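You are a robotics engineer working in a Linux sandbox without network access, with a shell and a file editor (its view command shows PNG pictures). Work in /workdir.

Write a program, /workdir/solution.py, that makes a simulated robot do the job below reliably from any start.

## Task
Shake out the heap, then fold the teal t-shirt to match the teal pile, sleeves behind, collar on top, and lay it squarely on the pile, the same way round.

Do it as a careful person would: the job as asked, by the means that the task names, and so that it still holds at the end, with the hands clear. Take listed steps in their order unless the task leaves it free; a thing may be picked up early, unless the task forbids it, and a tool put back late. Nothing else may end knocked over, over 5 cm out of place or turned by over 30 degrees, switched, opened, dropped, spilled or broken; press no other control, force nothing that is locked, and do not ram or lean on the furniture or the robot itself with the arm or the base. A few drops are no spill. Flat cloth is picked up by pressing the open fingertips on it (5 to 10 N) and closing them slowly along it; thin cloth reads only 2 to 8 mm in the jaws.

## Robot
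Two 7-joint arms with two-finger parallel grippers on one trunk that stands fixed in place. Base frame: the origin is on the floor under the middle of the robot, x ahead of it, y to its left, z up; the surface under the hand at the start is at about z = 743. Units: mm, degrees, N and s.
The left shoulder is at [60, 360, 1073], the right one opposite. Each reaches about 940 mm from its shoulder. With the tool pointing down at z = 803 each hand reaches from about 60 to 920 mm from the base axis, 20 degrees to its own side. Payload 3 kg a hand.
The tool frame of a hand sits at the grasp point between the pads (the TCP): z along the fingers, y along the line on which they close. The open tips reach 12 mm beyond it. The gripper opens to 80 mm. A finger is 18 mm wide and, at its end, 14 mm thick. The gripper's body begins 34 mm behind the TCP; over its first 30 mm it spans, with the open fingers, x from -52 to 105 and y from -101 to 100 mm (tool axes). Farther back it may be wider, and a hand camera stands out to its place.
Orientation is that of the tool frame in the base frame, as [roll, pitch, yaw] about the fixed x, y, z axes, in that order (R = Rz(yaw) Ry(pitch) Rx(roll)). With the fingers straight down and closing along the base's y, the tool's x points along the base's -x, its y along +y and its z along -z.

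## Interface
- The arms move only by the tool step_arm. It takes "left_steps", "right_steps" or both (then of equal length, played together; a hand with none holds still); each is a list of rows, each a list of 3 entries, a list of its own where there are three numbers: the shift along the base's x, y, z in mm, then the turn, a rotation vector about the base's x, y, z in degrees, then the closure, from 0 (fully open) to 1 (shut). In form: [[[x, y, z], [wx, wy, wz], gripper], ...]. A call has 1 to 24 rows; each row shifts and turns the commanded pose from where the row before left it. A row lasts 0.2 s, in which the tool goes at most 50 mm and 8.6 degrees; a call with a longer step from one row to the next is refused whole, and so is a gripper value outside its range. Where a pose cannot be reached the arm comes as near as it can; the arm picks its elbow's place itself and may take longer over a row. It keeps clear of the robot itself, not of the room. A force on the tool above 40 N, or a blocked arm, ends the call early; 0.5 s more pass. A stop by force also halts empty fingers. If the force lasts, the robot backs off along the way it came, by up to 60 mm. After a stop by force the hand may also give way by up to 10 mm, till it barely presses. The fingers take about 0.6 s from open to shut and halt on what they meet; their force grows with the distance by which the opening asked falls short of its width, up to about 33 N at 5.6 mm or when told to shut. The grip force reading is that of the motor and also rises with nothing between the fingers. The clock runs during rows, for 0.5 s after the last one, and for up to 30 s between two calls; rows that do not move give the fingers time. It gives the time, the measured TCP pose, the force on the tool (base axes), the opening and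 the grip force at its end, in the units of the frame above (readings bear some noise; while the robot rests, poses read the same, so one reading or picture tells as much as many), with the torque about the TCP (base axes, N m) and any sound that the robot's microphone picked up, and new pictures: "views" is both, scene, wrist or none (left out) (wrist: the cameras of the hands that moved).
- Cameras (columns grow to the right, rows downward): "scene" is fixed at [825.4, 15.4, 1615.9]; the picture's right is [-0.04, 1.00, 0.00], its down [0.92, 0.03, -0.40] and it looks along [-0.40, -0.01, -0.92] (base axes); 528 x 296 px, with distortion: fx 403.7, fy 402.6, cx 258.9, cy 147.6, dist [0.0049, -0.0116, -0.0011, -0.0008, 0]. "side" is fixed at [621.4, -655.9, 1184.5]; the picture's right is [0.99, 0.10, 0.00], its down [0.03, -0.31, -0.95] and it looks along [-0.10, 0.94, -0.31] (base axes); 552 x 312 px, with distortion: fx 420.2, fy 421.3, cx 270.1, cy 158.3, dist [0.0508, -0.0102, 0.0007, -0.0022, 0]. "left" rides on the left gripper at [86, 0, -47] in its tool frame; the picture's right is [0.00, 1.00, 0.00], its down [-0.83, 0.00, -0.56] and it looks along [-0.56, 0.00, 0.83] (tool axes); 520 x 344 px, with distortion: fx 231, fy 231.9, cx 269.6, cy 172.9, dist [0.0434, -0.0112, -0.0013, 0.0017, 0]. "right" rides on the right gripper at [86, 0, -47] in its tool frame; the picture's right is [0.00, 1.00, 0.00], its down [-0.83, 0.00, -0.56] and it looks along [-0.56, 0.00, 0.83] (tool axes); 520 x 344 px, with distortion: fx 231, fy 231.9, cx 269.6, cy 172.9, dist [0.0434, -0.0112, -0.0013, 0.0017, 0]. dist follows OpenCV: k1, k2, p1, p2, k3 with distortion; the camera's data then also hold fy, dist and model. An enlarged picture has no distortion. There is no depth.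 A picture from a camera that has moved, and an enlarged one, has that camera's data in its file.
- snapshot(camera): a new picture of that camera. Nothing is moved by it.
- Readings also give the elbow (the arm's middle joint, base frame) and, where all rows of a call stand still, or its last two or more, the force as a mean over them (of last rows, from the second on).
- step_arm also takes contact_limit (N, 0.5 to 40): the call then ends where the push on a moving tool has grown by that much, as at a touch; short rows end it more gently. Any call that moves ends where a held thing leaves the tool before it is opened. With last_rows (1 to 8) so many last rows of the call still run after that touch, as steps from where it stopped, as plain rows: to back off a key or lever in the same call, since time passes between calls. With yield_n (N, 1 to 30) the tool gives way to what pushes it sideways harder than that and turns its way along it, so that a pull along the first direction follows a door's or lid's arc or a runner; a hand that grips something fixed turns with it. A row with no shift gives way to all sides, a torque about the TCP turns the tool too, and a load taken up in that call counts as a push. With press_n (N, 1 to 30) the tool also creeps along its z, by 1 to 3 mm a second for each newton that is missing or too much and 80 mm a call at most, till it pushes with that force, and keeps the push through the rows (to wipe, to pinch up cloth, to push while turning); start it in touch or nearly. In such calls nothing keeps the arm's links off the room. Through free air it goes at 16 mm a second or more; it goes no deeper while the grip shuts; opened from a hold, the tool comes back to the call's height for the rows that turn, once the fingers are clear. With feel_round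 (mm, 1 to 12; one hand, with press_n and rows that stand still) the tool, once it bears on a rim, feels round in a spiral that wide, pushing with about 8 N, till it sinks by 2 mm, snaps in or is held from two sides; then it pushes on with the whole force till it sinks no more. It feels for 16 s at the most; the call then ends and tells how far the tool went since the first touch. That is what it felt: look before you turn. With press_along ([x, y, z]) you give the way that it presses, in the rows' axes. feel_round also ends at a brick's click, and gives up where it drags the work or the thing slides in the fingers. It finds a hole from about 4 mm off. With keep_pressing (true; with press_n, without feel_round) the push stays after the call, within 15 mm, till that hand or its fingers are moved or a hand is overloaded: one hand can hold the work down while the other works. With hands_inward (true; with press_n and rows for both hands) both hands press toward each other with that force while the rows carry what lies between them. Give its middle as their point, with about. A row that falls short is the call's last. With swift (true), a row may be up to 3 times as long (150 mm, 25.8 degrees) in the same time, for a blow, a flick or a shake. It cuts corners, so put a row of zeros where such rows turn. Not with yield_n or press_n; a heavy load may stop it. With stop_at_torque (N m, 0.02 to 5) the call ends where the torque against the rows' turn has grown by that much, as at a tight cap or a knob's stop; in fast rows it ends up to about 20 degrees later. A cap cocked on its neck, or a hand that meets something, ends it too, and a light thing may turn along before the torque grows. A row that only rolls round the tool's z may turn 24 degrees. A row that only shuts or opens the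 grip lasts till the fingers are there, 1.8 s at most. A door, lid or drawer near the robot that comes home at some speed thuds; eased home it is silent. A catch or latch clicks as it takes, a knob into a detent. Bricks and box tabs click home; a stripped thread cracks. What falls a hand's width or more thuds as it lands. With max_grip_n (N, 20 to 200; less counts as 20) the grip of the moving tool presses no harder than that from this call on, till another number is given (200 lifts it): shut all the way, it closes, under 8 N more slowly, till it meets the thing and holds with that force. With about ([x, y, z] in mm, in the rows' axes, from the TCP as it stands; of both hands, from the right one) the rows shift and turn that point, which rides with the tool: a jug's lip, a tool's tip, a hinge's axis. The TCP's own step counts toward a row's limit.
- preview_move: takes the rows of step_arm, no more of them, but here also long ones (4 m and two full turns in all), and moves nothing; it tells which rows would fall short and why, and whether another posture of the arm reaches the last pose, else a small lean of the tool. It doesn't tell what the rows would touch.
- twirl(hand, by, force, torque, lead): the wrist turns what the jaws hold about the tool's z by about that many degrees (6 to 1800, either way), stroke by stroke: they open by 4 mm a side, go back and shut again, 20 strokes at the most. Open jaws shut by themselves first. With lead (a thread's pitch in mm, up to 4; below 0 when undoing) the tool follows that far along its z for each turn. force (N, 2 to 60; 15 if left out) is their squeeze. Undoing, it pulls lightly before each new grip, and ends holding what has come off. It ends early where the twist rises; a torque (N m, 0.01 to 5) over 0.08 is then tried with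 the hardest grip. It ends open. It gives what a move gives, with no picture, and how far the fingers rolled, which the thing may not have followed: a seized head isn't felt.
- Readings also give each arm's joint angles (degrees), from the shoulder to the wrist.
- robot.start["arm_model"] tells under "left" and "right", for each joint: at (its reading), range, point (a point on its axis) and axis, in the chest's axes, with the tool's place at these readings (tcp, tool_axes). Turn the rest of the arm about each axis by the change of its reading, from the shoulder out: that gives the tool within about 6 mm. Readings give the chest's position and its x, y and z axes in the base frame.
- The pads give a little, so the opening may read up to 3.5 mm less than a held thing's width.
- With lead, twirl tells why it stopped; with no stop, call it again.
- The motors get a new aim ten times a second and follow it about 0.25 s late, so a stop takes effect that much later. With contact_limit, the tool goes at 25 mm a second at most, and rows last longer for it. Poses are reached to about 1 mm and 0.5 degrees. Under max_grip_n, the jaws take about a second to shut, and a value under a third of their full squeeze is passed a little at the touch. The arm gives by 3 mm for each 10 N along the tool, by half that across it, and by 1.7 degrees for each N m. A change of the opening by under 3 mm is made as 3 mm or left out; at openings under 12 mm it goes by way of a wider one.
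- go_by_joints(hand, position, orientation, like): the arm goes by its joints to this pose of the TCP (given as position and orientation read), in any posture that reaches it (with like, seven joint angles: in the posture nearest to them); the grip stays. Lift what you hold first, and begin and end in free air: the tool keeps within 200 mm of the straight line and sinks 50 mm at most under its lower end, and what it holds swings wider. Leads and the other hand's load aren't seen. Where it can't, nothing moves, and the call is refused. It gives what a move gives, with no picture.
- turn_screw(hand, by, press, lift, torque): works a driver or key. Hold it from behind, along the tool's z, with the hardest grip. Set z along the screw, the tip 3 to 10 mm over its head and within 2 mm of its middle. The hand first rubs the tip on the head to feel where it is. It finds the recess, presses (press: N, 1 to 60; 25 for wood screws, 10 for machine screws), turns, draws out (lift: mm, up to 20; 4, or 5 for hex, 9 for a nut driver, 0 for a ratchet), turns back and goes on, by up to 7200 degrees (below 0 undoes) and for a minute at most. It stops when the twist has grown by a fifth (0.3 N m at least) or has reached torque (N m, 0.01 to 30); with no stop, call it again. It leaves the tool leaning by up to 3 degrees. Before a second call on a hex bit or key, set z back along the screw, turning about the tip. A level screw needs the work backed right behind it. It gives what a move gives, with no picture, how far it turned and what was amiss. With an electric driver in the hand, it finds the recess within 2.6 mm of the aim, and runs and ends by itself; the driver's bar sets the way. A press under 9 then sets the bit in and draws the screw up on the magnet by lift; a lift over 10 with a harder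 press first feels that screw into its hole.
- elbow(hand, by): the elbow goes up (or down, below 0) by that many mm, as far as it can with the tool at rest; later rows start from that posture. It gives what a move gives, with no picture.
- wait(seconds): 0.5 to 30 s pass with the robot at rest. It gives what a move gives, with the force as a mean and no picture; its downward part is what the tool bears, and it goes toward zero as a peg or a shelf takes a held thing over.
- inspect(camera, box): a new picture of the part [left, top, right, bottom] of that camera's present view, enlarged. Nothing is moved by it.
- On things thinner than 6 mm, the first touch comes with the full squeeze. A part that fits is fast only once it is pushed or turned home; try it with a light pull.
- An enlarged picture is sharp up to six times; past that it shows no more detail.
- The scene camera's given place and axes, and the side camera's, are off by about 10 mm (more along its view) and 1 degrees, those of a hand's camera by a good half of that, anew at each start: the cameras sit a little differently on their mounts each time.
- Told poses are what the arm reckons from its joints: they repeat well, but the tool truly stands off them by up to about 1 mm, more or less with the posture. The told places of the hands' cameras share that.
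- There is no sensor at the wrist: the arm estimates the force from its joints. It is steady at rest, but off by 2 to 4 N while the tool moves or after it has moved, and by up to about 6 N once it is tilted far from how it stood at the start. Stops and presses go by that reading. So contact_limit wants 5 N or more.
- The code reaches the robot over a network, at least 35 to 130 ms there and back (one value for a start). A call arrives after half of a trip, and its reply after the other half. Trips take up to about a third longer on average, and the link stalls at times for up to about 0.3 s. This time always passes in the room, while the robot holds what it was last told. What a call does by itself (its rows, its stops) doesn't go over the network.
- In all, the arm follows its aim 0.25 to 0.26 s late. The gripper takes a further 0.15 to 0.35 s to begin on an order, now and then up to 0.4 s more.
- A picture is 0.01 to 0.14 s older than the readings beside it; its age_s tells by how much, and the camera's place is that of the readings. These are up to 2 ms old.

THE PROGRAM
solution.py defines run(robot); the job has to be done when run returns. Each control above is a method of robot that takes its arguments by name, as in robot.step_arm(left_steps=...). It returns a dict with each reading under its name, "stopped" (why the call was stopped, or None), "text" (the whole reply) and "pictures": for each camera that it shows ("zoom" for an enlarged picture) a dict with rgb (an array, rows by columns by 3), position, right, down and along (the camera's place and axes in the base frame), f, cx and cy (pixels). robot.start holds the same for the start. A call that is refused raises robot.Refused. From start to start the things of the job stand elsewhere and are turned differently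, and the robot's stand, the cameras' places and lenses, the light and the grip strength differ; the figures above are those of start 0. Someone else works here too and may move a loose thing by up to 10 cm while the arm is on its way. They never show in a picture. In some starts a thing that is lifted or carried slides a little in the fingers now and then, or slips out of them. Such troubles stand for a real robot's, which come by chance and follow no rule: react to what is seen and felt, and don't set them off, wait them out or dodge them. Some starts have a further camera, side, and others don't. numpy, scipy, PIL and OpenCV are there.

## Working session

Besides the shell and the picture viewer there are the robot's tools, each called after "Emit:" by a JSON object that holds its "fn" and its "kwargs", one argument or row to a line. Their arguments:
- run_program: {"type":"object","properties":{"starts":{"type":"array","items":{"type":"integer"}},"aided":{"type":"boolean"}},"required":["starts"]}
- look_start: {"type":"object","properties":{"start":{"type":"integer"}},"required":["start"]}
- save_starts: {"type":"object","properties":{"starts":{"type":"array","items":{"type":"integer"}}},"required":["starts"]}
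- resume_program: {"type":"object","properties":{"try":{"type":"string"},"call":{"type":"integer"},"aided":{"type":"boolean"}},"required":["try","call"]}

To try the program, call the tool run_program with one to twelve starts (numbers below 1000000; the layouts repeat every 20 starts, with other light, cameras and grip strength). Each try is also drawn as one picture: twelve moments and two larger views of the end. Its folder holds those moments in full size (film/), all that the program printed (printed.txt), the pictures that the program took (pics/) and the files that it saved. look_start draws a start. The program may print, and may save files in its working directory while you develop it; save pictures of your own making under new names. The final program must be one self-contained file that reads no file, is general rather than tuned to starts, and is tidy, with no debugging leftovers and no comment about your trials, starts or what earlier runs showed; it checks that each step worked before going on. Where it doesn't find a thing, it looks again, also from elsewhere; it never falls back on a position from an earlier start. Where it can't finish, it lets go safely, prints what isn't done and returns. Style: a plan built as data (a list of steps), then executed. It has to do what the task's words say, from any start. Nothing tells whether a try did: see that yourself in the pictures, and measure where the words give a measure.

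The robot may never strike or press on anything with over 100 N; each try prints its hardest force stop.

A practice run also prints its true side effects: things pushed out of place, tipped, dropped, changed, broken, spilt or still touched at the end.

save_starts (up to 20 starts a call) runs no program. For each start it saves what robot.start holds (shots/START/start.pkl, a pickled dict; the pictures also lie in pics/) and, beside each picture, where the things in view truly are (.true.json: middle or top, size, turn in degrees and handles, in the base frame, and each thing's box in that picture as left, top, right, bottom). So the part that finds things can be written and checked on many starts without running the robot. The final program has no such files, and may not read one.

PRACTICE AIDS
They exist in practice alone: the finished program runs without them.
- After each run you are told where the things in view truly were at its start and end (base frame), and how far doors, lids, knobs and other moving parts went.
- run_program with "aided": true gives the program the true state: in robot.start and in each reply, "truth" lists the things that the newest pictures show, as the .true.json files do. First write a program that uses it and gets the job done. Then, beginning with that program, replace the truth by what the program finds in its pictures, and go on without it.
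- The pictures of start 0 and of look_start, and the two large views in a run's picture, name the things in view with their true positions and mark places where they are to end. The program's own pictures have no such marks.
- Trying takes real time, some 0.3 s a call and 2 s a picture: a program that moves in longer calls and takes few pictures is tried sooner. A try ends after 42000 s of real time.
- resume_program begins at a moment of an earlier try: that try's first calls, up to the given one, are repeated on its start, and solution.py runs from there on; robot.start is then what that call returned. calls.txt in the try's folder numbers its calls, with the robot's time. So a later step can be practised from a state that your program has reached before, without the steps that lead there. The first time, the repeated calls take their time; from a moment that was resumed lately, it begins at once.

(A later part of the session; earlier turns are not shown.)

```bash
cd /workdir && cat dev/d1.py && cat dev/dbg.py
```

```text
# start: method, hem closing, lay step, (inset, gap, aside)
VAR={0:('C2',0,130,(14,46,78)),1:('C2',0,130,(14,46,65)),6:('C2',1,100,(18,56,65)),14:('C2',1,145,(10,40,72)),
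     4:('C2',0,100,(18,46,65)),8:('C2',1,130,(14,46,58)),2:('C2',0,145,(12,52,72)),5:('C2',0,100,(22,50,70)),13:('C2',1,130,(14,36,65)),
     3:('F1',0,145,(0,0,0)),10:('F1',1,100,(0,0,0)),16:('C1',1,130,(14,50,0))}
NLOOK=[0]; STEP=['']
def keep(name,views):
    NLOOK[0]+=1
    t=LAST[0].get('truth')
    pickle.dump(([vars(v) for v in views],t),open('L%02d_%s.pkl'%(NLOOK[0],name),'wb'))
    log('LOOK',NLOOK[0],name,next((q for q in t or [] if q['name']=='teal t-shirt'),None))
    return views
_look=Job.look
def look(job):
    _look(job); keep(STEP[0],job.sight.views)
Job.look=look
_lap=Job.look_at_pile
Job.look_at_pile=lambda job:keep('pile',_lap(job))
_choose=choose_pinch
def choose_pinch(options,route,pile):
    r=_choose(options,route,pile); log('trouble',round(r[0],1),[(g.xy.round().tolist(),round(g.closing)) for g in (r[2] or options[0]).values()]); return r
_attempt=attempt
def attempt(job,step):
    i=PLAN.index(step); STEP[0]=['survey','op','flat','side1','side2','half','end'][i]
    ok=_attempt(job,step); log('STEP',STEP[0],ok,'%.0f'%(time.time()-T0))
    if i==0: keep('survey',job.sight.views)
    if not ok and i>=3 and time.time()-T0>4500 and not DROPPED[0]:
        log('STEP goes on regardless'); return True
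    DROPPED[0]=False
    return ok
DROPPED=[False]
_set=Job.set_down
def set_down(job):
    DROPPED[0]=True; log('TROUBLE',sys.exc_info()[1]); _set(job)
Job.set_down=set_down
import sys
def end_look(job):
    keep('end',_lap(job)+job.views_from({'left':Pose(at(job.pile.origin+(-60,0),1000),0,(-5,0))},SURVEY[1]))
def one_hand(job,grip,way):
    pinch,_=job.pinch([{'left':grip}],lambda pinch,taken:sum(way(pinch['left']),[])); a,b,c=way(pinch['left'])
    job.carry(a,55); job.carry(b,55); job.carry(c,40)
def lay_on_pile(job):
    if METHOD=='C2':
        Job.lay_on_pile(job); end_look(job); pile=job.pile
        if time.time()-T0<9000 and (not DRY or job.spine.along[1]>0):
            log('RELAY'); out=heading(-pile.along)
            job.move_bundle([Grip(pile.point(END_AT-20+FOLD_INSET,a),out,out,FOLD_GAP,14+39) for a in(FOLD_ASIDE,-FOLD_ASIDE)],pile.along,heading(pile.along)); end_look(job)
        return
    b=job.bundle(); pile=job.arms.pile=find_pile(job.look_at_pile()) or job.pile; u=b.along; turn=wrap(heading(pile.along)-heading(u)+180)
    P=lambda p,xy,z,t=0:{'left':Pose(at(xy,z),p.yaw+t,(0,0),0.)}
    if METHOD=='C1':
        g=Grip(b.point(job.sight.end(b,-1,0)+FOLD_INSET,0),heading(-u),heading(-u),FOLD_GAP,10); top=PILE_Z+HANG
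        one_hand(job,g,lambda p:([P(p,p.p[:2]+15*u,p.p[2]+45),P(p,p.p[:2]+110*u,p.p[2]+190),P(p,p.p[:2]+130*u,top+50)],[P(p,pile.point(LEAD,0),top+45,turn)],
            [P(p,pile.point(a,0),z,turn) for a,z in((LEAD,top+12),(LEAD-30,top-14),(END_AT+22,PILE_Z+END_Z+20),(END_AT,PILE_Z+END_Z))]))
        job.let_go(24,-12*pile.along)
    else:
        g=Grip(b.point(job.sight.end(b,1,0)-22,0),heading(u),heading(u),44,9); top=PILE_Z+200
        one_hand(job,g,lambda p:([P(p,p.p[:2]-15*u,p.p[2]+45),P(p,p.p[:2]-110*u,p.p[2]+190),P(p,p.p[:2]-120*u,top+50)],[P(p,pile.point(-125,0),top+45,turn)],
            [P(p,pile.point(a,0),z,turn) for a,z in((-125,top+12),(-95,top-14),(65,PILE_Z+END_Z+20),(88,PILE_Z+END_Z))]))
        job.let_go(24,12*pile.along)
    end_look(job)
PLAN[-1]=replace(PLAN[-1],act=lay_on_pile)
class FakeSight(Sight):
    def __init__(s,frame,poly,hem=True,up=False):
        m=np.zeros(GRID.shape[:2],np.uint8); pts=[frame.point(a,b) for a,b in poly]
        cv2.fillPoly(m,[cell_of(np.array(pts))[:,::-1].round().astype(np.int32)],1)
        s.mask=s.shape=m>0; s.cells=GRID[s.mask]; s.frame=frame; s.up=up; s.tips=tips_of(s.mask); s.views=[]
    def hem(s): return s.frame
    def face_up(s,h): return s.up
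def timing(job):
    arms=job.arms; p=Pose(vec(700,-330,762),0,gap=36); R='right'
    arms.go({R:p.moved(0,0,200)})
    for kind in range(5):
        arms.go({R:p.moved(0,0,20)},{R:p},exact=True); log('KIND',kind)
        arms.go(*[{R:arms.pose[R]}]*5,exact=True,press_n=7); q=replace(arms.pose[R],gap=0.)
        if kind==0: arms.go({R:q},exact=True,max_grip_n=20)
        if kind==1: arms.go({R:q},exact=True,max_grip_n=200)
        if kind==2: arms.go({R:q.moved(1.2,0,0)},{R:q},exact=True,max_grip_n=20)
        if kind==3: arms.go({R:q},exact=True,max_grip_n=20,press_n=7)
        if kind==4: arms.go(*[{R:replace(q.moved(1.2*(i%2),0,0),gap=g)} for i,g in enumerate((36,27,18,9,0))][1:],exact=True,max_grip_n=200)
        for _ in range(3): arms.wait(0.5)
        arms.go({R:replace(q,gap=36)},exact=True)
    arms.go({R:p.moved(0,0,200)},exact=True)
def dry(robot):
    job=Job(robot); arms=job.arms; play=arms.play; job.survey(); me=layout(robot)
    if me in(1,2): timing(job)
    tip=min(job.sight.tips,key=lambda t:t.xy[1]+300*t.filled); g=Grip(tip.xy-24*tip.out,heading(tip.out),heading(tip.out)+90,42)
    way=lambda p,t:[{'right':Pose(q,p['right'].yaw,(0,0),0.)} for q in(at(p['right'].p,1230),vec(930,-230,1230),vec(930,-230,930))]
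    arms.go(*way(*job.pinch([{'right':g}],way)),step=140,swift=True); job.let_go()
    def play2(hands,path,options):
        options={k:v for k,v in options.items() if k not in('press_n','contact_limit')}
        t=arms.reply['time_s']; st=play(hands,path,options)
        log('      rows',len(path),'extra %.1f'%(arms.reply['time_s']-t-0.2*len(path)),{h:(round(norm(np.array(arms.reply[h+'_position'])-path[-1][h].p)),round(path[-1][h].yaw),np.round(path[-1][h].lean).tolist()) for h in hands})
        return st
    arms.play=play2; arms.opening=lambda h:max(float(arms.reply[h+'_opening']),2.); arms.force=lambda h:vec(0,0,7)
    Job.look=lambda job:job.views_from(LOOKS[0]); Job.look_at_pile=_lap; globals()['find_pile']=lambda v:None
    sym=lambda half:half+[(a,-b) for a,b in half[::-1]]
    flat=sym([(0,157),(250,155),(240,190),(330,225),(400,97),(420,54)])
    def go(f,*a):
        try: f(*a)
        except Trouble as e: log('TROUBLE',e); job.let_go(); job.look()
    for k,face in enumerate((False,True)[::1 if me%2 else -1]):
        rot=[0,25,-25,80,-80,50,-50][(me+3*k)%7]; job.look(); job.sight=FakeSight(Frame(vec(640,-110),towards(180+rot)),flat,up=face); go(job.lay_flat)
        H=np.mean(job.held_at,0); sg=1 if H[1]<-100 else -1; log('SENSE',sg,H)
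        job.spine=Frame(H-(0,15*sg),towards(90*sg+[0,6,-6][me%3])); job.sight=FakeSight(job.spine,flat)
        go(job.fold_side,1); go(job.fold_side,-1)
        job.sight=FakeSight(job.spine,sym([(0,88),(400,96),(420,54)])); go(job.fold_in_half)
        job.sight=FakeSight(Frame(np.mean(job.held_at,0),job.spine.along),sym([(-185,92),(15,96),(35,54)])); go(lay_on_pile,job)
_run=run
def run(robot):
    global METHOD,HEM_TURN,LAY_STEP,FOLD_INSET,FOLD_GAP,FOLD_ASIDE,HEM_SHORT
    me=layout(robot); METHOD,HEM_TURN,LAY_STEP,(FOLD_INSET,FOLD_GAP,FOLD_ASIDE)=VAR.get(me,VAR[1]); log(me,VAR.get(me))
    if METHOD=='F1': HEM_SHORT=42
    try: (dry if DRY else _run)(Spy(robot,11500))
    except Late: log('late')
    except Exception: log(traceback.format_exc()); print('error')
import time, pickle, traceback
T0=time.time()
LOG=open('log.txt','w')
def log(*a): print(*a,file=LOG,flush=True)
def layout(robot):
    p=robot.start['left_position']; return min(IDS,key=lambda s:abs(IDS[s][0]-p[0])+abs(IDS[s][1]-p[1]))
class Late(BaseException): pass
VIEWS='both'; CPU=[0]; NCALL=[0]; LAST=[None]
def shirt_truth(reply):
    return next((t for t in reply.get('truth') or [] if t['name']=='teal t-shirt'),None)
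def note(reply,tag):
    st=(reply['stopped'] or '')[:160]
    f=lambda h:'%s %s F%s o%.1f E%s'%(h[0],[round(v) if i<2 else v for i,v in enumerate(reply[h+'_position'])],reply[h+'_force'],reply[h+'_opening'],[round(v) for v in reply.get(h+'_elbow')])
    log('[%d %5.0fs %6.1f] %s | %s | %s %s'%(NCALL[0],time.time()-T0,reply['time_s'],tag,f('left'),f('right'),st))
    log('      J',[[round(v) for v in reply[h+'_joint angles']] for h in ('left','right')])
    t=shirt_truth(reply); x=[l for l in reply['text'].split('\n') if 'short' in l or 'sound' in l or 'could' in l]
    if x: log('      X',x)
    if t: log('      T',[[int(v) for v in c] for c in t['own_corners']+[t['neck']]],'open',t['lies_open'],'top',t['top_z'])
class Spy:
    def __init__(s,robot,limit): s.r=robot; s.start=robot.start; s.Refused=robot.Refused; s.limit=limit
    def __getattr__(s,name):
        fn=getattr(s.r,name)
        def call(**kw):
            if time.time()-T0>s.limit: raise Late()
            if name=='step_arm': VIEWS and kw.setdefault('views',VIEWS)
            NCALL[0]+=1
            cpu=time.process_time()-CPU[0]; r=fn(**kw); LAST[0]=r; CPU[0]=time.process_time()
            if name in('step_arm','wait','go_by_joints','elbow'):
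                who=[f.name for f in traceback.extract_stack()[:-1] if f.name not in('go','play2','carry','play','send','run','call','main','<module>','_run_code','_run_module_as_main','run_path','_run_module_code')][-2:]
                n=len(kw.get('left_steps') or kw.get('right_steps') or [])
                note(r,'/'.join(who)+' n%d c%.1f '%(n,cpu)+' '.join(k for k in kw if k not in('left_steps','right_steps','views','position','orientation')))
            return r
        return call
```

```bash
cd /workdir && cat dev/sight.py && cat tmp/x.py tmp/j.py tmp/c.py && tail -3 solution.py
```

```text
# ---------------------------------------------------------------- what the pictures show

class Trouble(Exception):
    pass


class OutOfReach(Trouble):
    pass


@dataclass(frozen=True)
class Frame:
    """A place on the table and a direction; `along` points from the hem's end to the collar's."""
    origin: np.ndarray
    along: np.ndarray

    def point(self, ahead, aside):
        return self.origin + ahead * self.along + aside * across(self.along)

    def local(self, xy):
        return (xy - self.origin) @ self.along, (xy - self.origin) @ across(self.along)


@dataclass(frozen=True)
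class Box(Frame):
    """A rectangle about its middle."""
    length: float
    width: float

    @classmethod
    def round(cls, mask, rough_along=(1.0, 0.0)):
        middle, size, angle = cv2.minAreaRect(outline(mask).astype(np.float32))
        quarter = int(np.argmax([towards(angle + 90 * i) @ rough_along for i in range(4)]))
        return cls(vec(*middle), towards(angle + 90 * quarter), size[quarter % 2] + CELL, size[1 - quarter % 2] + CELL)

    def covers(self, xy, margin=0.0):
        ahead, aside = self.local(xy)
        return (abs(ahead) < self.length / 2 + margin) & (abs(aside) < self.width / 2 + margin)


def closed(mask, radius):
    return cv2.morphologyEx(mask.astype(np.uint8), cv2.MORPH_CLOSE, disc(radius)).astype(bool)


def opened(mask, radius):
    return cv2.morphologyEx(mask.astype(np.uint8), cv2.MORPH_OPEN, disc(radius)).astype(bool)


def hull_of(mask):
    corners = cv2.convexHull(np.argwhere(mask)[:, ::-1].astype(np.int32))
    return cv2.fillConvexPoly(np.zeros(mask.shape, np.uint8), corners, 1).astype(bool)


def yellow_map(views, z):
    found = np.zeros(GRID.shape[:2], bool)
    for view in views:
        rgb = view.rgb.astype(np.float32)
        warm = rgb[..., :2].min(-1)
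        found |= view.from_above((warm - rgb[..., 2]) / (warm + rgb[..., 2] + 20) * view.unhidden(), z) > 0.37
    return opened(found, 4)


def find_pile(views):
    """The teal thing with a flower that fills its rectangle best. The flower lies at the end opposite the collar."""
    yellow, found = yellow_map(views, PILE_Z - 12), []
    for blob in blobs(closed(teal_map(views, PILE_Z - 12), 12), 15000):
        flower = yellow & Box.round(blob).covers(GRID)
        if flower.sum() > 150:
            box = Box.round(blob, Box.round(blob).origin - GRID[flower].mean(0))
            found.append((hull_of(blob).sum() / (box.length * box.width), box))
    return max(found, key=lambda entry: entry[0])[1] if found else None


def stitch_depth(views, a, b, inward):
    """By how many per cent a line of stitches, a little inside the edge from a to b, darkens the cloth."""
    points = a + np.linspace(0.0, 1.0, 30)[:, None, None] * (b - a) + np.arange(-24.0, 45.0)[:, None] * inward
    deepest = 0.0
    for view in views:
        pixels = view.project(np.dstack([points, np.full(points.shape[:2], TABLE_Z + 3)])).astype(np.float32)
        free, teal, green = (cv2.remap(image.astype(np.float32), pixels[..., 0], pixels[..., 1], cv2.INTER_LINEAR)
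                             for image in (view.unhidden(), view.tealness(), view.rgb[..., 1]))
        seen = free.min(1) > 0.99
        if seen.sum() >= 15:
            edge = np.argmax(teal[seen] > 0.5 * np.median(teal[seen, -15:]), 1)
            edge = np.clip(ndimage.median_filter(edge, 5), 0, 42)
            profile = np.median(np.take_along_axis(np.log(green[seen] + 5), edge[:, None] + np.arange(26), 1), 0)
            deepest = max(deepest, 100 * (np.minimum(profile[5:14], profile[15:24]) - profile[10:19]).max())
    return deepest


class Sight:
    """The shirt as the hand cameras show it from above."""

    def __init__(self, views, pile):
        found = blobs(closed(teal_map(views, TABLE_Z + 3) & ~pile.covers(GRID, 22), 8))
        if not found:
            raise Trouble("the shirt is not in view")
        self.views, self.mask = views, found[0]
        self.cells, self.shape = GRID[self.mask], closed(self.mask, 16)
        self.tips = tips_of(self.shape)
        self.flower = GRID[yellow_map(views, TABLE_Z + 3) & hull_of(self.mask)]

    def flank(self, frame, side, ahead, window=8.0):
        """How far the cloth reaches to one side of the frame's axis there."""
        along, aside = frame.local(self.cells)
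        return (side * aside[abs(along - ahead) < window]).max(initial=0.0) + CELL / 2

    def end(self, frame, way, aside, window=8.0):
        """Where the cloth ends along the frame's axis, forward (way 1) or backward (-1)."""
        along, sideways = frame.local(self.cells)
        near = abs(sideways - aside) < window
        return way * ((way * along[near if near.any() else ...]).max() + CELL / 2)

    def corner(self, frame, side, from_end, from_side):
        """The point that lies so far inside the cloth's backward end and its side."""
        end = self.end(frame, -1, side * (self.flank(frame, side, self.end(frame, -1, 0) + 40) - 20), 12)
        aside = side * (self.flank(frame, side, end + from_end, 5) - from_side)
        return frame.point(self.end(frame, -1, aside, 5) + from_end, aside)

    def hem(self):
        """The middle of the hem and the way into the shirt, if the hem lies open."""
        edge, found = outline(self.shape), []
        for a, b in itertools.combinations(self.tips, 2):
            width = norm(a.xy - b.xy)
            bulge = cdist(np.linspace(a.xy, b.xy, 20), edge).min(1).max()
            if 250 < width < 340 and bulge < 22:
                inward = across(unit(a.xy - b.xy))
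                frame = Frame((a.xy + b.xy) / 2, inward * np.sign(inward @ (self.cells.mean(0) - a.xy)))
                square = max(abs(self.flank(frame, side, ahead) - width / 2) for side in (1, -1) for ahead in (50, 100, 150))
                stitches = min(stitch_depth(self.views, frame.origin, frame.point(0, aside), frame.along) for aside in (115, -115))
                found.append((stitches + 4 * (square < 25) + (width > 280), frame))
        score, frame = max(found, key=lambda entry: entry[0], default=(0, None))
        return frame if score > 4.5 else None

    def face_up(self, hem):
        ahead, aside = hem.local(self.flower)
        return ((abs(ahead - 240) < 70) & (abs(aside) < 90)).sum() > 230

    def spine(self, hem):
        """The line midway between the body's sides."""
        aheads = np.arange(50.0, 216.0, 15.0)
        slope, start = np.polyfit(aheads, [(self.flank(hem, 1, s) - self.flank(hem, -1, s)) / 2 for s in aheads], 1)
        return Frame(hem.point(0, start), unit(hem.along + slope * across(hem.along)))

    def sleeve(self, frame, side):
        """The sleeve's outermost tip."""
        along, aside = frame.local(self.cells)
        xy = self.cells[np.argmax(np.where(along > 200, side * aside + 0.35 * along, -np.inf))]
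        return Tip(xy, unit(xy - self.cells[np.linalg.norm(self.cells - xy, axis=1) < 35].mean(0)), 0.0)

    def tip_pairs(self, held_before):
        """Pairs of tips to lift by, the best first. A tip that hung lowest goes well with one that was held."""
        def worth(pair):
            apart = norm(pair[0].xy - pair[1].xy)
            plain = apart - 250 * (pair[0].filled + pair[1].filled)
            if len(held_before) < 2:
                return plain
            line = Frame(held_before[0], unit(held_before[1] - held_before[0]))
            old, new = sorted(pair, key=lambda tip: abs(line.local(tip.xy)[1]))
            if apart < 170 or min(norm(old.xy - xy) for xy in held_before) > 55:
                return plain - 1000
            return plain + 3 * abs(line.local(new.xy)[1])

        edge = outline(self.shape)
        flanks = [Tip(edge[np.argmax(side * edge[:, 1])], vec(0, side), 0.5) for side in (1, -1)]
        return sorted(itertools.combinations(self.tips, 2), key=worth, reverse=True)[:4] + [flanks]
import sys,re,glob
for d in sorted(glob.glob(f'/workdir/runs/{sys.argv[1]}_start*'),key=lambda d:int(d.split('start')[1])):
    L=open(d+'/log.txt').read().split('\n'); print('==',d.split('/')[-1],[l.split()[1] for l in L if l.startswith('trouble')],[l for l in L if 'TROUBLE' in l or 'Error' in l])
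    tag=''; X=''
    for l in L:
        m=re.match(r'\[(\d+) .*?\] (\S+) ',l)
        if m: tag=m[1]+' '+m[2]; pos=re.findall(r'[lr] (\[.*?\]) F',l); X=''
        if l.startswith('      X'): X=l
        m=re.match(r' +rows (\d+) extra ([\d.]+) (.*)',l)
        if m and (X or float(m[2])>2.6) and 'views_from' not in tag:
            print('  ',tag,'n'+m[1],'+'+m[2],re.sub(r"[ '\[\]]|\.0|left|right",'',m[3]),''.join(pos).replace(' ',''),' '.join(re.findall(r'(left|right) hand',X)),set(re.findall(r'row \d+: (.*?);',X)) or '',max(map(float,re.findall(r'short by ([\d.]+)',X)),default=''))
import sys,re
L=open(f'/workdir/runs/{sys.argv[1]}_start{sys.argv[2]}/log.txt').read().split('\n'); a,b=map(int,sys.argv[3].split('-')); out=[]
for l in L:
    m=re.match(r'\[(\d+) .*? ([\d.]+)\] (\S+) (n\d+).*?\| l (\[.*?\]) .*?E(\[.*?\]) \| r (\[.*?\]) .*?E(\[.*?\])(.*)',l)
    if m: on=a<=int(m[1])<=b; on and out.append(f"{m[1]} {m[2]} {m[3].split('/')[-1][:9]} {m[4]} {m[5]}E{m[6]} {m[7]} {m[9][:60]}")
    elif out and on:
        if l.startswith('      J'): out[-1]+=' '+l[8:]
        m=re.match(r' +rows (\d+) extra ([\d.]+) (.*)',l)
        if m: out[-1]+=' '+re.sub(r"['\[\]:{}]|\.0|left|right",'',m[3])
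        if l.startswith('      X'): out[-1]+=' X'
print('\n'.join(re.sub(r'\.\d\]',']',o).replace(', ',',') for o in out))
import sys,re,glob
for s in sys.argv[2].split(','):
    L=open(f'/workdir/runs/{sys.argv[1]}_start{s}/log.txt').read().split('\n'); last=0; lt=0; a,b=(map(int,sys.argv[3].split('-')) if len(sys.argv)>3 else (0,999))
    print('==',s); on=False
    for l in L:
        m=re.match(r'\[(\d+) +(\d+)s +([\d.]+)\] (.*?) \| l (.*?) E.*?\| r (.*?) E\[.*?\](.*)',l)
        if m:
            on=a<=int(m[1])<=b
            if on: print(m[1],'%4d'%(int(m[2])-last),'%4.1f'%(float(m[3])-lt),m[4][:38],'|',m[5].replace(' ',''),'|',m[6].replace(' ',''),m[7][:110])
            last=int(m[2]); lt=float(m[3])
        elif on and (l.startswith(('TROUBLE','HEM','span','FOLD','Box','trouble','      X')) or l.startswith('      T') and len(sys.argv)>4): print('   ',l.strip()[:150].replace(', ',','))
    except Late: log('late')
    except Exception: log(traceback.format_exc()); print('error')
DRY=True
```

Emit:
{"fn": "run_program", "kwargs": {
  "starts": [0,1,2,3,4,5,6,7,9,12,15,16],
  "aided": true
}}

```text
start 0: the program ran to its end; ended at 312 s after 183 calls; force stops 0; side effects: none; picture: runs/021_start0/film.png
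truly, at the start (base frame, mm): teal t-shirt middle [673.0, 22.0, 775.0], its own corners (two of the hem, then the upper outer ends) [[594.0, 17.0, 744.0], [666.0, 27.0, 744.0], [722.0, -76.0, 744.0], [618.0, 99.0, 744.0]], the middle of its top edge [757.0, 1.0, 748.0], 20% lying open; folded teal t-shirt middle [617.0, 334.0, 771.0], turned -65.0 degrees; folded teal t-shirt middle [624.0, 340.0, 750.0], turned -68.0 degrees
truly, at the end (base frame, mm): teal t-shirt middle [959.0, -216.0, 771.0], its own corners (two of the hem, then the upper outer ends) [[964.0, -132.0, 745.0], [910.0, -222.0, 744.0], [939.0, -271.0, 779.0], [1023.0, -240.0, 744.0]], the middle of its top edge [899.0, -240.0, 753.0], 22% lying open; folded teal t-shirt middle [617.0, 334.0, 771.0], turned -65.0 degrees; folded teal t-shirt middle [624.0, 340.0, 750.0], turned -68.0 degrees; gift tray middle [592.0, -528.0, 755.0], turned -90.0 degrees; red scarf middle [794.0, -539.0, 769.0], its own corners [[861.0, -426.0, 748.0], [742.0, -392.0, 769.0], [728.0, -607.0, 763.0], [862.0, -639.0, 751.0]], 27% lying open; small wicker basket middle [796.0, -537.0, 760.0], turned -90.0 degrees

start 1: the program ran to its end; ended at 361 s after 219 calls; force stops 0; side effects: none; picture: runs/021_start1/film.png
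truly, at the start (base frame, mm): teal t-shirt middle [673.0, -27.0, 775.0], its own corners (two of the hem, then the upper outer ends) [[594.0, -32.0, 744.0], [666.0, -23.0, 744.0], [722.0, -126.0, 744.0], [618.0, 49.0, 744.0]], the middle of its top edge [757.0, -49.0, 748.0], 20% lying open; folded teal t-shirt middle [609.0, 280.0, 771.0], turned -95.0 degrees; folded teal t-shirt middle [619.0, 278.0, 750.0], turned -98.0 degrees; wicker basket middle [945.0, 343.0, 785.0], turned -90.0 degrees; gift tray middle [592.0, -577.0, 755.0], turned -90.0 degrees
truly, at the end (base frame, mm): teal t-shirt middle [963.0, -213.0, 774.0], its own corners (two of the hem, then the upper outer ends) [[917.0, -163.0, 744.0], [969.0, -249.0, 752.0], [988.0, -244.0, 797.0], [1051.0, -236.0, 741.0]], the middle of its top edge [897.0, -221.0, 745.0], 22% lying open; folded teal t-shirt middle [609.0, 280.0, 771.0], turned -95.0 degrees; folded teal t-shirt middle [619.0, 278.0, 750.0], turned -98.0 degrees

start 2: the program ran to its end; ended at 289 s after 187 calls; force stops 1, the hardest at 40 N; side effects: none; picture: runs/021_start2/film.png
truly, at the start (base frame, mm): teal t-shirt middle [671.0, -50.0, 778.0], its own corners (two of the hem, then the upper outer ends) [[663.0, -93.0, 744.0], [643.0, -43.0, 745.0], [660.0, 66.0, 744.0], [728.0, -89.0, 744.0]], the middle of its top edge [671.0, -20.0, 800.0], 18% lying open; folded teal t-shirt middle [647.0, 292.0, 771.0], turned -66.0 degrees; folded teal t-shirt middle [654.0, 298.0, 750.0], turned -68.0 degrees
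truly, at the end (base frame, mm): teal t-shirt middle [946.0, -212.0, 779.0], its own corners (two of the hem, then the upper outer ends) [[958.0, -264.0, 750.0], [863.0, -187.0, 745.0], [931.0, -203.0, 744.0], [893.0, -193.0, 744.0]], the middle of its top edge [1019.0, -202.0, 745.0], 16% lying open

start 3: the program ran to its end; ended at 250 s after 160 calls; force stops 0; side effects: none; picture: runs/021_start3/film.png
truly, at the start (base frame, mm): teal t-shirt middle [673.0, -28.0, 775.0], its own corners (two of the hem, then the upper outer ends) [[594.0, -33.0, 744.0], [666.0, -23.0, 744.0], [722.0, -126.0, 744.0], [618.0, 49.0, 744.0]], the middle of its top edge [757.0, -49.0, 748.0], 20% lying open; folded teal t-shirt middle [591.0, 284.0, 771.0], turned -99.0 degrees; folded teal t-shirt middle [601.0, 281.0, 750.0], turned -101.0 degrees
truly, at the end (base frame, mm): teal t-shirt middle [951.0, -212.0, 775.0], its own corners (two of the hem, then the upper outer ends) [[927.0, -145.0, 745.0], [922.0, -221.0, 744.0], [946.0, -224.0, 796.0], [1010.0, -251.0, 744.0]], the middle of its top edge [897.0, -222.0, 751.0], 22% lying open; folded teal t-shirt middle [591.0, 284.0, 771.0], turned -99.0 degrees; folded teal t-shirt middle [601.0, 281.0, 750.0], turned -101.0 degrees; wicker basket middle [935.0, 336.0, 785.0], turned -87.0 degrees

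start 4: the program ran to its end; ended at 297 s after 184 calls; force stops 0; side effects: none; picture: runs/021_start4/film.png
truly, at the start (base frame, mm): teal t-shirt middle [667.0, -46.0, 775.0], its own corners (two of the hem, then the upper outer ends) [[746.0, -41.0, 744.0], [674.0, -51.0, 744.0], [618.0, 52.0, 744.0], [722.0, -123.0, 744.0]], the middle of its top edge [583.0, -24.0, 748.0], 20% lying open; folded teal t-shirt middle [643.0, 288.0, 771.0], turned -90.0 degrees; folded teal t-shirt middle [653.0, 291.0, 750.0], turned -93.0 degrees; gift tray middle [592.0, -577.0, 755.0], turned -90.0 degrees
truly, at the end (base frame, mm): teal t-shirt middle [952.0, -206.0, 779.0], its own corners (two of the hem, then the upper outer ends) [[928.0, -279.0, 744.0], [1066.0, -162.0, 742.0], [1038.0, -215.0, 741.0], [953.0, -214.0, 811.0]], the middle of its top edge [897.0, -210.0, 744.0], 19% lying open; folded teal t-shirt middle [643.0, 288.0, 771.0], turned -90.0 degrees; folded teal t-shirt middle [653.0, 291.0, 750.0], turned -93.0 degrees

start 5: the program ran to its end; ended at 230 s after 147 calls; force stops 0; side effects: none; picture: runs/021_start5/film.png
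truly, at the start (base frame, mm): teal t-shirt middle [669.0, -23.0, 778.0], its own corners (two of the hem, then the upper outer ends) [[677.0, 20.0, 744.0], [697.0, -30.0, 745.0], [680.0, -139.0, 744.0], [612.0, 16.0, 744.0]], the middle of its top edge [669.0, -53.0, 800.0], 18% lying open; folded teal t-shirt middle [659.0, 283.0, 771.0], turned -93.0 degrees; folded teal t-shirt middle [669.0, 283.0, 750.0], turned -96.0 degrees
truly, at the end (base frame, mm): teal t-shirt middle [979.0, -211.0, 767.0], its own corners (two of the hem, then the upper outer ends) [[1066.0, -225.0, 742.0], [939.0, -266.0, 744.0], [983.0, -288.0, 768.0], [1056.0, -143.0, 741.0]], the middle of its top edge [874.0, -221.0, 746.0], 24% lying open; folded teal t-shirt middle [659.0, 283.0, 771.0], turned -93.0 degrees; folded teal t-shirt middle [669.0, 283.0, 750.0], turned -96.0 degrees

start 6: the program ran to its end; ended at 322 s after 182 calls; force stops 0; side effects: none; picture: runs/021_start6/film.png
truly, at the start (base frame, mm): teal t-shirt middle [673.0, -28.0, 775.0], its own corners (two of the hem, then the upper outer ends) [[594.0, -33.0, 744.0], [666.0, -23.0, 744.0], [722.0, -126.0, 744.0], [618.0, 49.0, 744.0]], the middle of its top edge [757.0, -49.0, 748.0], 20% lying open; folded teal t-shirt middle [620.0, 288.0, 771.0], turned -103.0 degrees; folded teal t-shirt middle [629.0, 286.0, 750.0], turned -105.0 degrees
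truly, at the end (base frame, mm): teal t-shirt middle [951.0, -208.0, 771.0], its own corners (two of the hem, then the upper outer ends) [[972.0, -111.0, 745.0], [904.0, -201.0, 744.0], [968.0, -258.0, 786.0], [1029.0, -219.0, 744.0]], the middle of its top edge [892.0, -233.0, 745.0], 22% lying open; folded teal t-shirt middle [620.0, 288.0, 771.0], turned -103.0 degrees; folded teal t-shirt middle [629.0, 286.0, 750.0], turned -105.0 degrees

start 7: the program ran to its end; ended at 308 s after 184 calls; force stops 0; side effects: none; picture: runs/021_start7/film.png
truly, at the start (base frame, mm): teal t-shirt middle [669.0, -24.0, 778.0], its own corners (two of the hem, then the upper outer ends) [[677.0, 20.0, 744.0], [697.0, -30.0, 745.0], [680.0, -139.0, 744.0], [612.0, 15.0, 744.0]], the middle of its top edge [669.0, -53.0, 800.0], 18% lying open; folded teal t-shirt middle [635.0, 302.0, 771.0], turned -76.0 degrees; folded teal t-shirt middle [645.0, 315.0, 750.0], turned -79.0 degrees; gift tray middle [592.0, -578.0, 755.0], turned -90.0 degrees
truly, at the end (base frame, mm): teal t-shirt middle [979.0, -207.0, 771.0], its own corners (two of the hem, then the upper outer ends) [[1085.0, -229.0, 733.0], [907.0, -275.0, 744.0], [960.0, -263.0, 784.0], [1064.0, -148.0, 741.0]], the middle of its top edge [872.0, -217.0, 773.0], 22% lying open; folded teal t-shirt middle [635.0, 302.0, 771.0], turned -76.0 degrees; folded teal t-shirt middle [645.0, 315.0, 750.0], turned -79.0 degrees

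start 9: the program ran to its end; ended at 306 s after 182 calls; force stops 0; side effects: none; picture: runs/021_start9/film.png
truly, at the start (base frame, mm): teal t-shirt middle [667.0, 4.0, 775.0], its own corners (two of the hem, then the upper outer ends) [[746.0, 9.0, 744.0], [674.0, -1.0, 744.0], [618.0, 102.0, 744.0], [722.0, -73.0, 744.0]], the middle of its top edge [583.0, 26.0, 748.0], 20% lying open; folded teal t-shirt middle [655.0, 375.0, 771.0], turned -96.0 degrees; folded teal t-shirt middle [665.0, 372.0, 750.0], turned -99.0 degrees; gift tray middle [592.0, -527.0, 755.0], turned -90.0 degrees
truly, at the end (base frame, mm): teal t-shirt middle [952.0, -223.0, 778.0], its own corners (two of the hem, then the upper outer ends) [[917.0, -274.0, 745.0], [1083.0, -236.0, 740.0], [1030.0, -246.0, 744.0], [945.0, -216.0, 830.0]], the middle of its top edge [883.0, -208.0, 744.0], 22% lying open; folded teal t-shirt middle [655.0, 375.0, 771.0], turned -96.0 degrees; folded teal t-shirt middle [665.0, 372.0, 750.0], turned -99.0 degrees; gift tray middle [592.0, -527.0, 755.0], turned -90.0 degrees; red scarf middle [794.0, -539.0, 769.0], its own corners [[861.0, -426.0, 748.0], [742.0, -391.0, 769.0], [729.0, -606.0, 763.0], [862.0, -639.0, 751.0]], 27% lying open; small wicker basket middle [796.0, -537.0, 760.0], turned -90.0 degrees

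start 12: the program ran to its end; ended at 285 s after 170 calls; force stops 0; side effects: none; picture: runs/021_start12/film.png
truly, at the start (base frame, mm): teal t-shirt middle [669.0, -24.0, 778.0], its own corners (two of the hem, then the upper outer ends) [[677.0, 20.0, 744.0], [697.0, -30.0, 745.0], [680.0, -139.0, 744.0], [612.0, 15.0, 744.0]], the middle of its top edge [669.0, -53.0, 800.0], 18% lying open; folded teal t-shirt middle [597.0, 290.0, 771.0], turned -116.0 degrees; folded teal t-shirt middle [606.0, 294.0, 750.0], turned -119.0 degrees
truly, at the end (base frame, mm): teal t-shirt middle [985.0, -211.0, 767.0], its own corners (two of the hem, then the upper outer ends) [[1056.0, -222.0, 741.0], [949.0, -213.0, 745.0], [971.0, -272.0, 771.0], [1075.0, -136.0, 743.0]], the middle of its top edge [884.0, -149.0, 745.0], 24% lying open

start 15: the program ran to its end; ended at 301 s after 181 calls; force stops 0; side effects: none; picture: runs/021_start15/film.png
truly, at the start (base frame, mm): teal t-shirt middle [669.0, -23.0, 778.0], its own corners (two of the hem, then the upper outer ends) [[677.0, 20.0, 744.0], [697.0, -30.0, 745.0], [680.0, -139.0, 744.0], [612.0, 16.0, 744.0]], the middle of its top edge [669.0, -53.0, 800.0], 18% lying open; folded teal t-shirt middle [645.0, 332.0, 771.0], turned -75.0 degrees; folded teal t-shirt middle [655.0, 345.0, 750.0], turned -78.0 degrees
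truly, at the end (base frame, mm): teal t-shirt middle [983.0, -216.0, 767.0], its own corners (two of the hem, then the upper outer ends) [[1078.0, -210.0, 742.0], [940.0, -294.0, 744.0], [992.0, -264.0, 770.0], [1034.0, -144.0, 743.0]], the middle of its top edge [870.0, -212.0, 745.0], 23% lying open; folded teal t-shirt middle [645.0, 332.0, 771.0], turned -75.0 degrees; folded teal t-shirt middle [655.0, 345.0, 750.0], turned -78.0 degrees

start 16: the program ran to its end; ended at 199 s after 135 calls; force stops 1, the hardest at 48 N; side effects: none; picture: runs/021_start16/film.png
truly, at the start (base frame, mm): teal t-shirt middle [673.0, -27.0, 775.0], its own corners (two of the hem, then the upper outer ends) [[594.0, -32.0, 744.0], [666.0, -23.0, 744.0], [722.0, -126.0, 744.0], [618.0, 49.0, 744.0]], the middle of its top edge [757.0, -49.0, 748.0], 20% lying open; folded teal t-shirt middle [597.0, 308.0, 771.0], turned -103.0 degrees; folded teal t-shirt middle [606.0, 306.0, 750.0], turned -105.0 degrees
truly, at the end (base frame, mm): teal t-shirt middle [952.0, -208.0, 770.0], its own corners (two of the hem, then the upper outer ends) [[983.0, -113.0, 745.0], [909.0, -211.0, 744.0], [938.0, -260.0, 781.0], [1041.0, -221.0, 741.0]], the middle of its top edge [897.0, -234.0, 750.0], 24% lying open; folded teal t-shirt middle [621.0, 318.0, 771.0], turned -104.0 degrees; folded teal t-shirt middle [616.0, 317.0, 750.0], turned -108.0 degrees
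```

```bash
cd /workdir && python3 tmp/x.py 021 | cut -c1-260
```

```text
== 021_start0 ['0.0', '0.0', '0.0', '0.0', '0.0', '6.5', '0.0', '0.0', '0.0', '0.8', '6.5', '6.5'] []
   94 spread/pinch n9 +2.9 {:(1,-10,-8,17),:(1,170,4,-9)} [494,-100,960.1][782,-152,959.9]   
== 021_start1 ['0.0', '0.0', '0.0', '0.0', '0.0', '0.0', '0.0', '7.6', '0.0', '0.0', '0.0', '0.0'] []
   115 pinch/nip n1 +2.8 {:(1,-174,24,2),:(0,6,-4,-0)} [540,-97,768.3][411,-110,768.5]   
   134 pinch/nip n1 +3.4 {:(1,-96,1,8),:(0,84,-2,-16)} [516,356,807.8][504,226,808.1]   
   188 fold/pinch n5 +2.7 {:(1,6,16,-2),:(2,6,48,-30)} [418,98,960.1][575,113,961.4]   
== 021_start2 ['0.0', '0.0', '0.0', '0.0', '0.0', '6.8', '2.5', '0.0', '0.0', '0.0', 'inf'] ['TROUBLE the hands cannot get there']
   88 pinch/nip n1 +2.7 {:(1,-96,-2,-16),:(1,84,2,24)} [353,103,762.6][256,-191,761.5]   
   95 fold/pinch n4 +2.9 {:(1,-6,28,8),:(0,-6,56,-26)} [414,102,960.2][572,85,960.2]   
   114 pinch/nip n1 +3.0 {:(0,-6,-12,1),:(0,174,24,-2)} [400,-100,769.5][543,-114,769.4]   
   134 spread/pinch n8 +3.0 {:(1,-40,0,0),:(1,140,3,-3)} [518,-30,961.0][741,-216,959.5]   
== 021_start3 ['0.0', '0.0', '0.0', '0.0', '0.0', '0.0', '0.0', '0.0', '0.0', '0.0', '0.0'] []
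   118 fold/pinch n5 +2.7 {:(1,-90,32,-32),:(1,90,-8,16)} [354,97,960.4][286,-205,959.5]   
== 021_start4 ['0.0', '7.6', '0.0', '0.0', '0.0', '2.4', '0.3', '0.0', '0.0', '0.1', '2.4', '2.4'] []
== 021_start5 ['0.0', '0.0', '0.0', '0.0', '0.0', 'inf', '0.3', '0.0', '0.0', '0.0', '0.7'] ['TROUBLE the hands cannot get there']
   79 spread/pinch n6 +3.0 {:(1,-65,0,0),:(0,115,0,0)} [563,15,960.1][687,-250,960.3]   
   114 fold/pinch n5 +2.8 {:(1,-6,36,16),:(0,-6,48,-34)} [413,112,959.7][572,95,960.2]   
== 021_start6 ['0.0', '0.0', '0.0', '0.0', '0.0', '0.3', '0.0', '0.0', '0.0', '0.8', '0.3', '1.2'] []
   25 pinch/nip n1 +2.7 {:(0,-50,0,-0),:(0,130,8,-9)} [738,-11,762.6][524,-188,761.6]   
   58 fold/pinch n5 +3.1 {:(1,0,24,0),:(1,0,56,-32)} [413,103,960.5][574,104,960.0]   
   61 pinch/nip n1 +2.9 {:(0,0,-8,0),:(0,0,16,-0)} [414,104,764.7][574,103,765.1]   
   76 pinch/nip n1 +3.7 {:(0,0,-20,0),:(1,180,24,0)} [429,-104,768.6][559,-104,768.6]   
   123 pinch/nip n1 +2.7 {:(0,-90,-0,0),:(0,-90,-0,0)} [702,47,761.8][634,-256,762.1]   
   133 pinch/nip n1 +2.9 {:(0,0,-24,0),:(0,0,20,0)} [416,-259,765.6][576,-259,764.6]   
   145 move_bundle/pinch n10 +3.7 {:(0,-180,32,8),:(0,0,-4,-16)} [561,-107,960.2][431,-107,960.0]   
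   149 pinch/nip n1 +3.6 {:(0,-180,24,0),:(0,0,-12,0)} [561,-106,768.9][431,-107,768.9]   
   169 pinch/nip n1 +3.7 {:(1,-103,2,8),:(0,78,-4,-16)} [538,372,808.4][512,246,808.2]   
== 021_start7 ['0.0', '0.3', '0.0', '0.0', '0.0', '5.9', '2.4', '0.5', '0.0', '0.0', '0.0', '5.9'] []
   117 spread/pinch n9 +3.6 {:(2,-10,-8,17),:(1,170,4,-9)} [492,-100,961.2][782,-153,959.6]   
   152 fold/pinch n5 +3.1 {:(1,6,16,-2),:(1,6,48,-30)} [418,96,960.7][576,114,959.8]   
== 021_start9 ['0.0', '0.0', '0.0', '0.0', '0.1', '8.5', '8.5', '0.0', '0.0', '0.0', '0.0', '8.5'] []
   97 pinch/nip n1 +2.7 {:(0,-96,-1,-8),:(0,84,-2,-24)} [563,448,808.6][550,320,807.5]   
   115 spread/pinch n8 +3.7 {:(1,-40,0,0),:(1,140,3,-3)} [518,-30,960.5][740,-216,960.5]   
== 021_start12 ['0.0', '0.0', '0.0', '0.0', '0.0', '0.0', '4.6', '0.0', '0.0', '0.1', '0.0', '2.2'] ['TROUBLE the hands did not get to the cloth']
   22 spread/pinch n8 +3.0 {:(1,-40,0,0),:(1,140,3,-3)} [518,-29,960.1][741,-216,958.7]   
   58 fold/pinch n4 +2.7 {:(0,0,24,0),:(1,0,56,-32)} [416,89,959.9][575,89,960.8]   
   93 spread/pinch n6 +2.8 {:(1,-65,0,0),:(1,115,0,0)} [563,16,960.2][687,-250,959.9]   
   145 move_bundle/pinch n10 +3.1 {:(0,-180,32,8),:(2,0,-4,-16)} [559,-111,959.9][428,-110,959.0]   
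== 021_start15 ['0.0', '0.0', '0.0', '0.0', '0.1', '7.4', '7.4', '7.6', '0.0', '0.0', '0.0', '7.4'] []
   76 pinch/nip n1 +2.8 {:(1,-180,24,0),:(0,0,-12,0)} [559,-110,767.9][429,-111,769.3]   
== 021_start16 ['0.0', '0.0', '0.0', '0.0', '0.0', '0.0', '142.6', '1.8', '1.8', '66.7', '0.0'] ['TROUBLE the hands cannot get there', 'TROUBLE the hands did not get to the cloth', 'TROUBLE the hands cannot get there']
```

```bash
cd /workdir && python3 tmp/c.py 021 1 4-42 | cut -c1-40,85-200
```

```text
== 1
4   11  1.8 survey/views_from n5 c0.0 sw[600,-280,1059.9]F[-1.5,0.6,0.7]o80.0  
7   11  1.7 survey/views_from n4 c0.0 sw[520,-201,1020.7]F[-1.3,-0.7,-1.0]o80.0  
10   13  3.5 look_at_pile/views_from n3 80.0 | [600,-300,1129.9]F[0.3,0.6,0.2]o80.0  
13   14  3.2 dry/timing n5 c0.7  | [651,962.0]F[1.1,0.8,0.0]o36.0  
14    7  1.6 dry/timing n5 c0.0  | [651,761.6]F[0.4,0.0,0.2]o36.0  
15    8  1.6 dry/timing n5 c0.0 press_n 0,-330,755.1]F[-4.5,-0.4,8.5]o36.0  
16   11  2.8 dry/timing n1 c0.0 max_grip[700,-328,755.1]F[-1.8,2.8,8.5]o0.0  
17    3  1.1 timing/wait n0 c0.0 seconds00,-328,755.1]F[-1.8,2.8,8.7]o0.0  
18    3  1.0 timing/wait n0 c0.0 seconds00,-328,755.1]F[-1.9,2.7,8.7]o0.0  
19    4  1.1 timing/wait n0 c0.0 seconds00,-328,755.1]F[-1.9,2.7,8.7]o0.0  
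20    7  1.7 dry/timing n1 c0.0  | [651,55.0]F[-0.5,-5.3,6.8]o35.3  
21    4  0.9 dry/timing n2 c0.0  | [651,58.4]F[-0.3,0.4,0.6]o36.0  
22    7  1.6 dry/timing n5 c0.0 press_n ,-329,755.2]F[-2.7,0.1,6.4]o36.0  
23    5  1.4 dry/timing n1 c0.0 max_grip701,-330,755.3]F[1.7,-0.8,7.0]o0.0  
24    3  1.1 timing/wait n0 c0.0 seconds1,-330,755.3]F[1.6,-0.8,6.9]o0.0  
25    4  1.1 timing/wait n0 c0.0 seconds1,-330,755.3]F[1.7,-0.8,7.0]o0.0  
26    3  1.0 timing/wait n0 c0.0 seconds1,-330,755.3]F[1.7,-0.9,6.9]o0.0  
27    7  1.7 dry/timing n1 c0.0  | [651,55.2]F[-0.1,-0.4,7.1]o35.6  
28    6  1.0 dry/timing n2 c0.0  | [651,59.2]F[-0.7,-0.8,-0.1]o36.0  
29    6  1.6 dry/timing n5 c0.0 press_n ,-330,755.2]F[-6.6,-0.4,7.6]o36.0  
30    5  1.5 dry/timing n2 c0.0 max_grip699,-330,755.2]F[-3.6,0.4,7.7]o12.4  
31    3  1.1 timing/wait n0 c0.0 seconds9,-329,755.1]F[-2.5,1.4,8.0]o0.0  
32    3  1.0 timing/wait n0 c0.0 seconds9,-329,755.1]F[-2.5,1.4,8.1]o0.0  
33    3  1.1 timing/wait n0 c0.0 seconds9,-329,755.1]F[-2.6,1.4,8.0]o0.0  
34    7  2.1 dry/timing n1 c0.0  | [651,55.2]F[-3.1,1.5,8.7]o36.0  
35    4  1.0 dry/timing n2 c0.0  | [651,58.3]F[-0.3,0.2,-0.4]o36.0  
36    7  1.7 dry/timing n5 c0.0 press_n ,-330,755.0]F[-4.0,-0.7,6.5]o35.6  
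37    9  2.9 dry/timing n1 c0.0 max_grip80.0 | [700,-330,755.0]F[-0.1,0.0,6.3]o0.0  
38    3  1.1 timing/wait n0 c0.0 seconds0,-330,755.0]F[-0.1,0.0,6.5]o0.0  
39    4  1.1 timing/wait n0 c0.0 seconds0,-330,755.0]F[-0.2,0.1,6.4]o0.0  
40    3  1.0 timing/wait n0 c0.0 seconds0,-330,755.0]F[-0.2,0.0,6.5]o0.0  
41    7  1.7 dry/timing n1 c0.0  | [651,55.3]F[-1.0,1.8,6.6]o36.0  
42    6  1.2 dry/timing n2 c0.0  | [651,59.3]F[-1.1,0.7,-0.4]o36.0  
```

```bash
cd /workdir && python3 tmp/c.py 021 1 42-48 | cut -c1-50,85-200; python3 tmp/c.py 021 2 15-46 | cut -c1-50,85-200 | awk 'NR<=32'; grep -n "stop\|force" runs/021_start2/log.txt | head -5 | cut -c1-420;  grep -n "stop\|force" runs/021_start16/log.txt | head -5 | cut -c1-420
```

```text
== 1
42    6  1.2 dry/timing n2 c0.0  | [651,282,1040.259.3]F[-1.1,0.7,-0.4]o36.0  
43    7  1.6 dry/timing n5 c0.0 press_n | [651,282,-330,755.1]F[-3.8,0.5,6.2]o36.0  
44    4  1.3 dry/timing n4 c0.0 max_grip_n | [651,701,-330,755.2]F[0.7,0.9,6.2]o0.0  
45    3  1.1 timing/wait n0 c0.0 seconds | [651,280,-330,755.2]F[0.7,1.0,5.8]o0.0  
46    3  1.1 timing/wait n0 c0.0 seconds | [651,280,-330,755.2]F[0.8,0.9,5.8]o0.0  
47    3  1.0 timing/wait n0 c0.0 seconds | [651,280,-330,755.2]F[0.8,1.0,5.9]o0.0  
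48    6  1.7 dry/timing n1 c0.0  | [651,282,1040.255.0]F[-0.6,-1.0,7.0]o35.6  
== 2
15    5  1.7 dry/timing n5 c0.0 press_n | [684,29100,-331,755.2]F[-3.1,-1.0,7.5]o36.5  
16    8  2.4 dry/timing n1 c0.0 max_grip_n | [684, [700,-330,755.2]F[-2.7,-1.5,8.4]o0.0  
17    4  1.1 timing/wait n0 c0.0 seconds | [684,29700,-330,755.2]F[-2.1,-1.2,8.5]o0.0  
18    3  1.1 timing/wait n0 c0.0 seconds | [684,29700,-330,755.2]F[-2.4,-1.2,8.2]o0.0  
19    3  1.0 timing/wait n0 c0.0 seconds | [684,29700,-330,755.2]F[-2.4,-1.3,8.2]o0.0  
20    7  1.9 dry/timing n1 c0.0  | [684,291,1039.51,755.2]F[-0.7,-1.8,6.2]o36.0  
21    5  1.1 dry/timing n2 c0.0  | [685,290,1039.40,758.7]F[0.6,0.1,0.0]o36.0  
22    5  1.6 dry/timing n5 c0.0 press_n | [684,291700,-330,754.9]F[-2.2,-0.7,6.7]o36.0  
23    6  1.4 dry/timing n1 c0.0 max_grip_n | [684,| [700,-329,754.9]F[-2.0,-0.6,7.0]o0.0  
24    4  1.1 timing/wait n0 c0.0 seconds | [684,29700,-329,754.9]F[-2.1,-0.6,6.8]o0.0  
25    4  1.1 timing/wait n0 c0.0 seconds | [684,29[700,-329,754.9]F[-2.2,-0.5,6.8]o0.0  
26    4  1.1 timing/wait n0 c0.0 seconds | [684,29[700,-329,754.9]F[-2.1,-0.6,7.1]o0.0  
27    6  1.5 dry/timing n1 c0.0  | [685,291,1039.4755.0]F[1.4,-0.4,-0.2]o17.3  stopped in row 1 (right hand): the force on the tool passed its limit at 40 N (the read
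28    6  1.6 dry/timing n2 c0.0  | [685,291,1039.4,761.4]F[0.3,-0.5,-0.2]o36.5  
29    4  1.6 dry/timing n5 c0.0 press_n | [684,29100,-329,755.0]F[-3.3,-0.9,6.8]o36.5  
30    5  1.0 dry/timing n2 c0.0 max_grip_n | [685,| [701,-329,755.0]F[-0.3,-0.6,6.2]o24.5  
31    3  1.1 timing/wait n0 c0.0 seconds | [684,29701,-330,755.0]F[-1.7,-0.8,6.1]o1.0  
32    4  1.0 timing/wait n0 c0.0 seconds | [684,29[701,-330,755.0]F[-2.2,-0.6,7.0]o1.0  
33    2  1.1 timing/wait n0 c0.0 seconds | [684,29701,-330,755.0]F[-2.0,-0.8,6.9]o1.0  
34    6  1.8 dry/timing n1 c0.0  | [685,291,1039.5,755.0]F[0.7,-3.8,5.6]o35.5  
35    4  1.1 dry/timing n2 c0.0  | [685,290,1039.3,759.2]F[-1.1,0.0,-0.2]o36.0  
36    6  1.6 dry/timing n5 c0.0 press_n | [684,29199,-330,755.1]F[-3.8,-0.6,6.9]o36.0  
37    7  2.6 dry/timing n1 c0.0 max_grip_n press_n]o79.9 | [700,-330,755.1]F[-3.1,-0.4,8.3]o0.0  
38    5  1.1 timing/wait n0 c0.0 seconds | [684,29700,-330,755.1]F[-2.9,-0.4,8.5]o0.0  
39    2  1.1 timing/wait n0 c0.0 seconds | [684,29700,-330,755.1]F[-3.1,-0.6,8.4]o0.0  
40    3  1.1 timing/wait n0 c0.0 seconds | [684,29700,-330,755.1]F[-3.1,-0.4,8.4]o0.0  
41    7  1.7 dry/timing n1 c0.0  | [684,291,1039.5,754.9]F[-1.5,1.4,6.5]o36.0  
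42    4  1.0 dry/timing n2 c0.0  | [685,291,1039.6,759.7]F[0.4,-0.2,0.5]o36.0  
43    5  1.7 dry/timing n5 c0.0 press_n | [684,29100,-330,754.9]F[-3.0,-0.9,8.5]o36.0  
44    7  1.9 dry/timing n4 c0.0 max_grip_n | [684, [700,-330,755.0]F[1.2,0.7,8.0]o0.0  
45    3  1.1 timing/wait n0 c0.0 seconds | [684,29700,-330,755.0]F[1.1,0.7,8.0]o0.0  
59:[27   120s   30.3] dry/timing n1 c0.0  | l [685, 291, 1039.4] F[-1.6, 0.6, 0.2] o79.9 E[314, 343, 1277] | r [700, -330, 755.0] F[1.4, -0.4, -0.2] o17.3 E[338, -344, 1244] stopped in row 1 (right hand): the force on the tool passed its limit at 40 N (the readings are from after the stop); the commanded pose is now the measured one
270:[97   613s  147.5] pinch/nip n5 c0.0  | l [649, 336, 793.5] F[0.8, 0.6, 1.1] o30.0 E[300, 351, 1294] | r [744, 42, 789.9] F[0.8, -1.0, -0.5] o30.0 E[349, -216, 1126] stopped in row 5 (left hand): the force on the tool passed its limit at 48 N (the readings are from after the stop); the commanded pose is now the measured one
```

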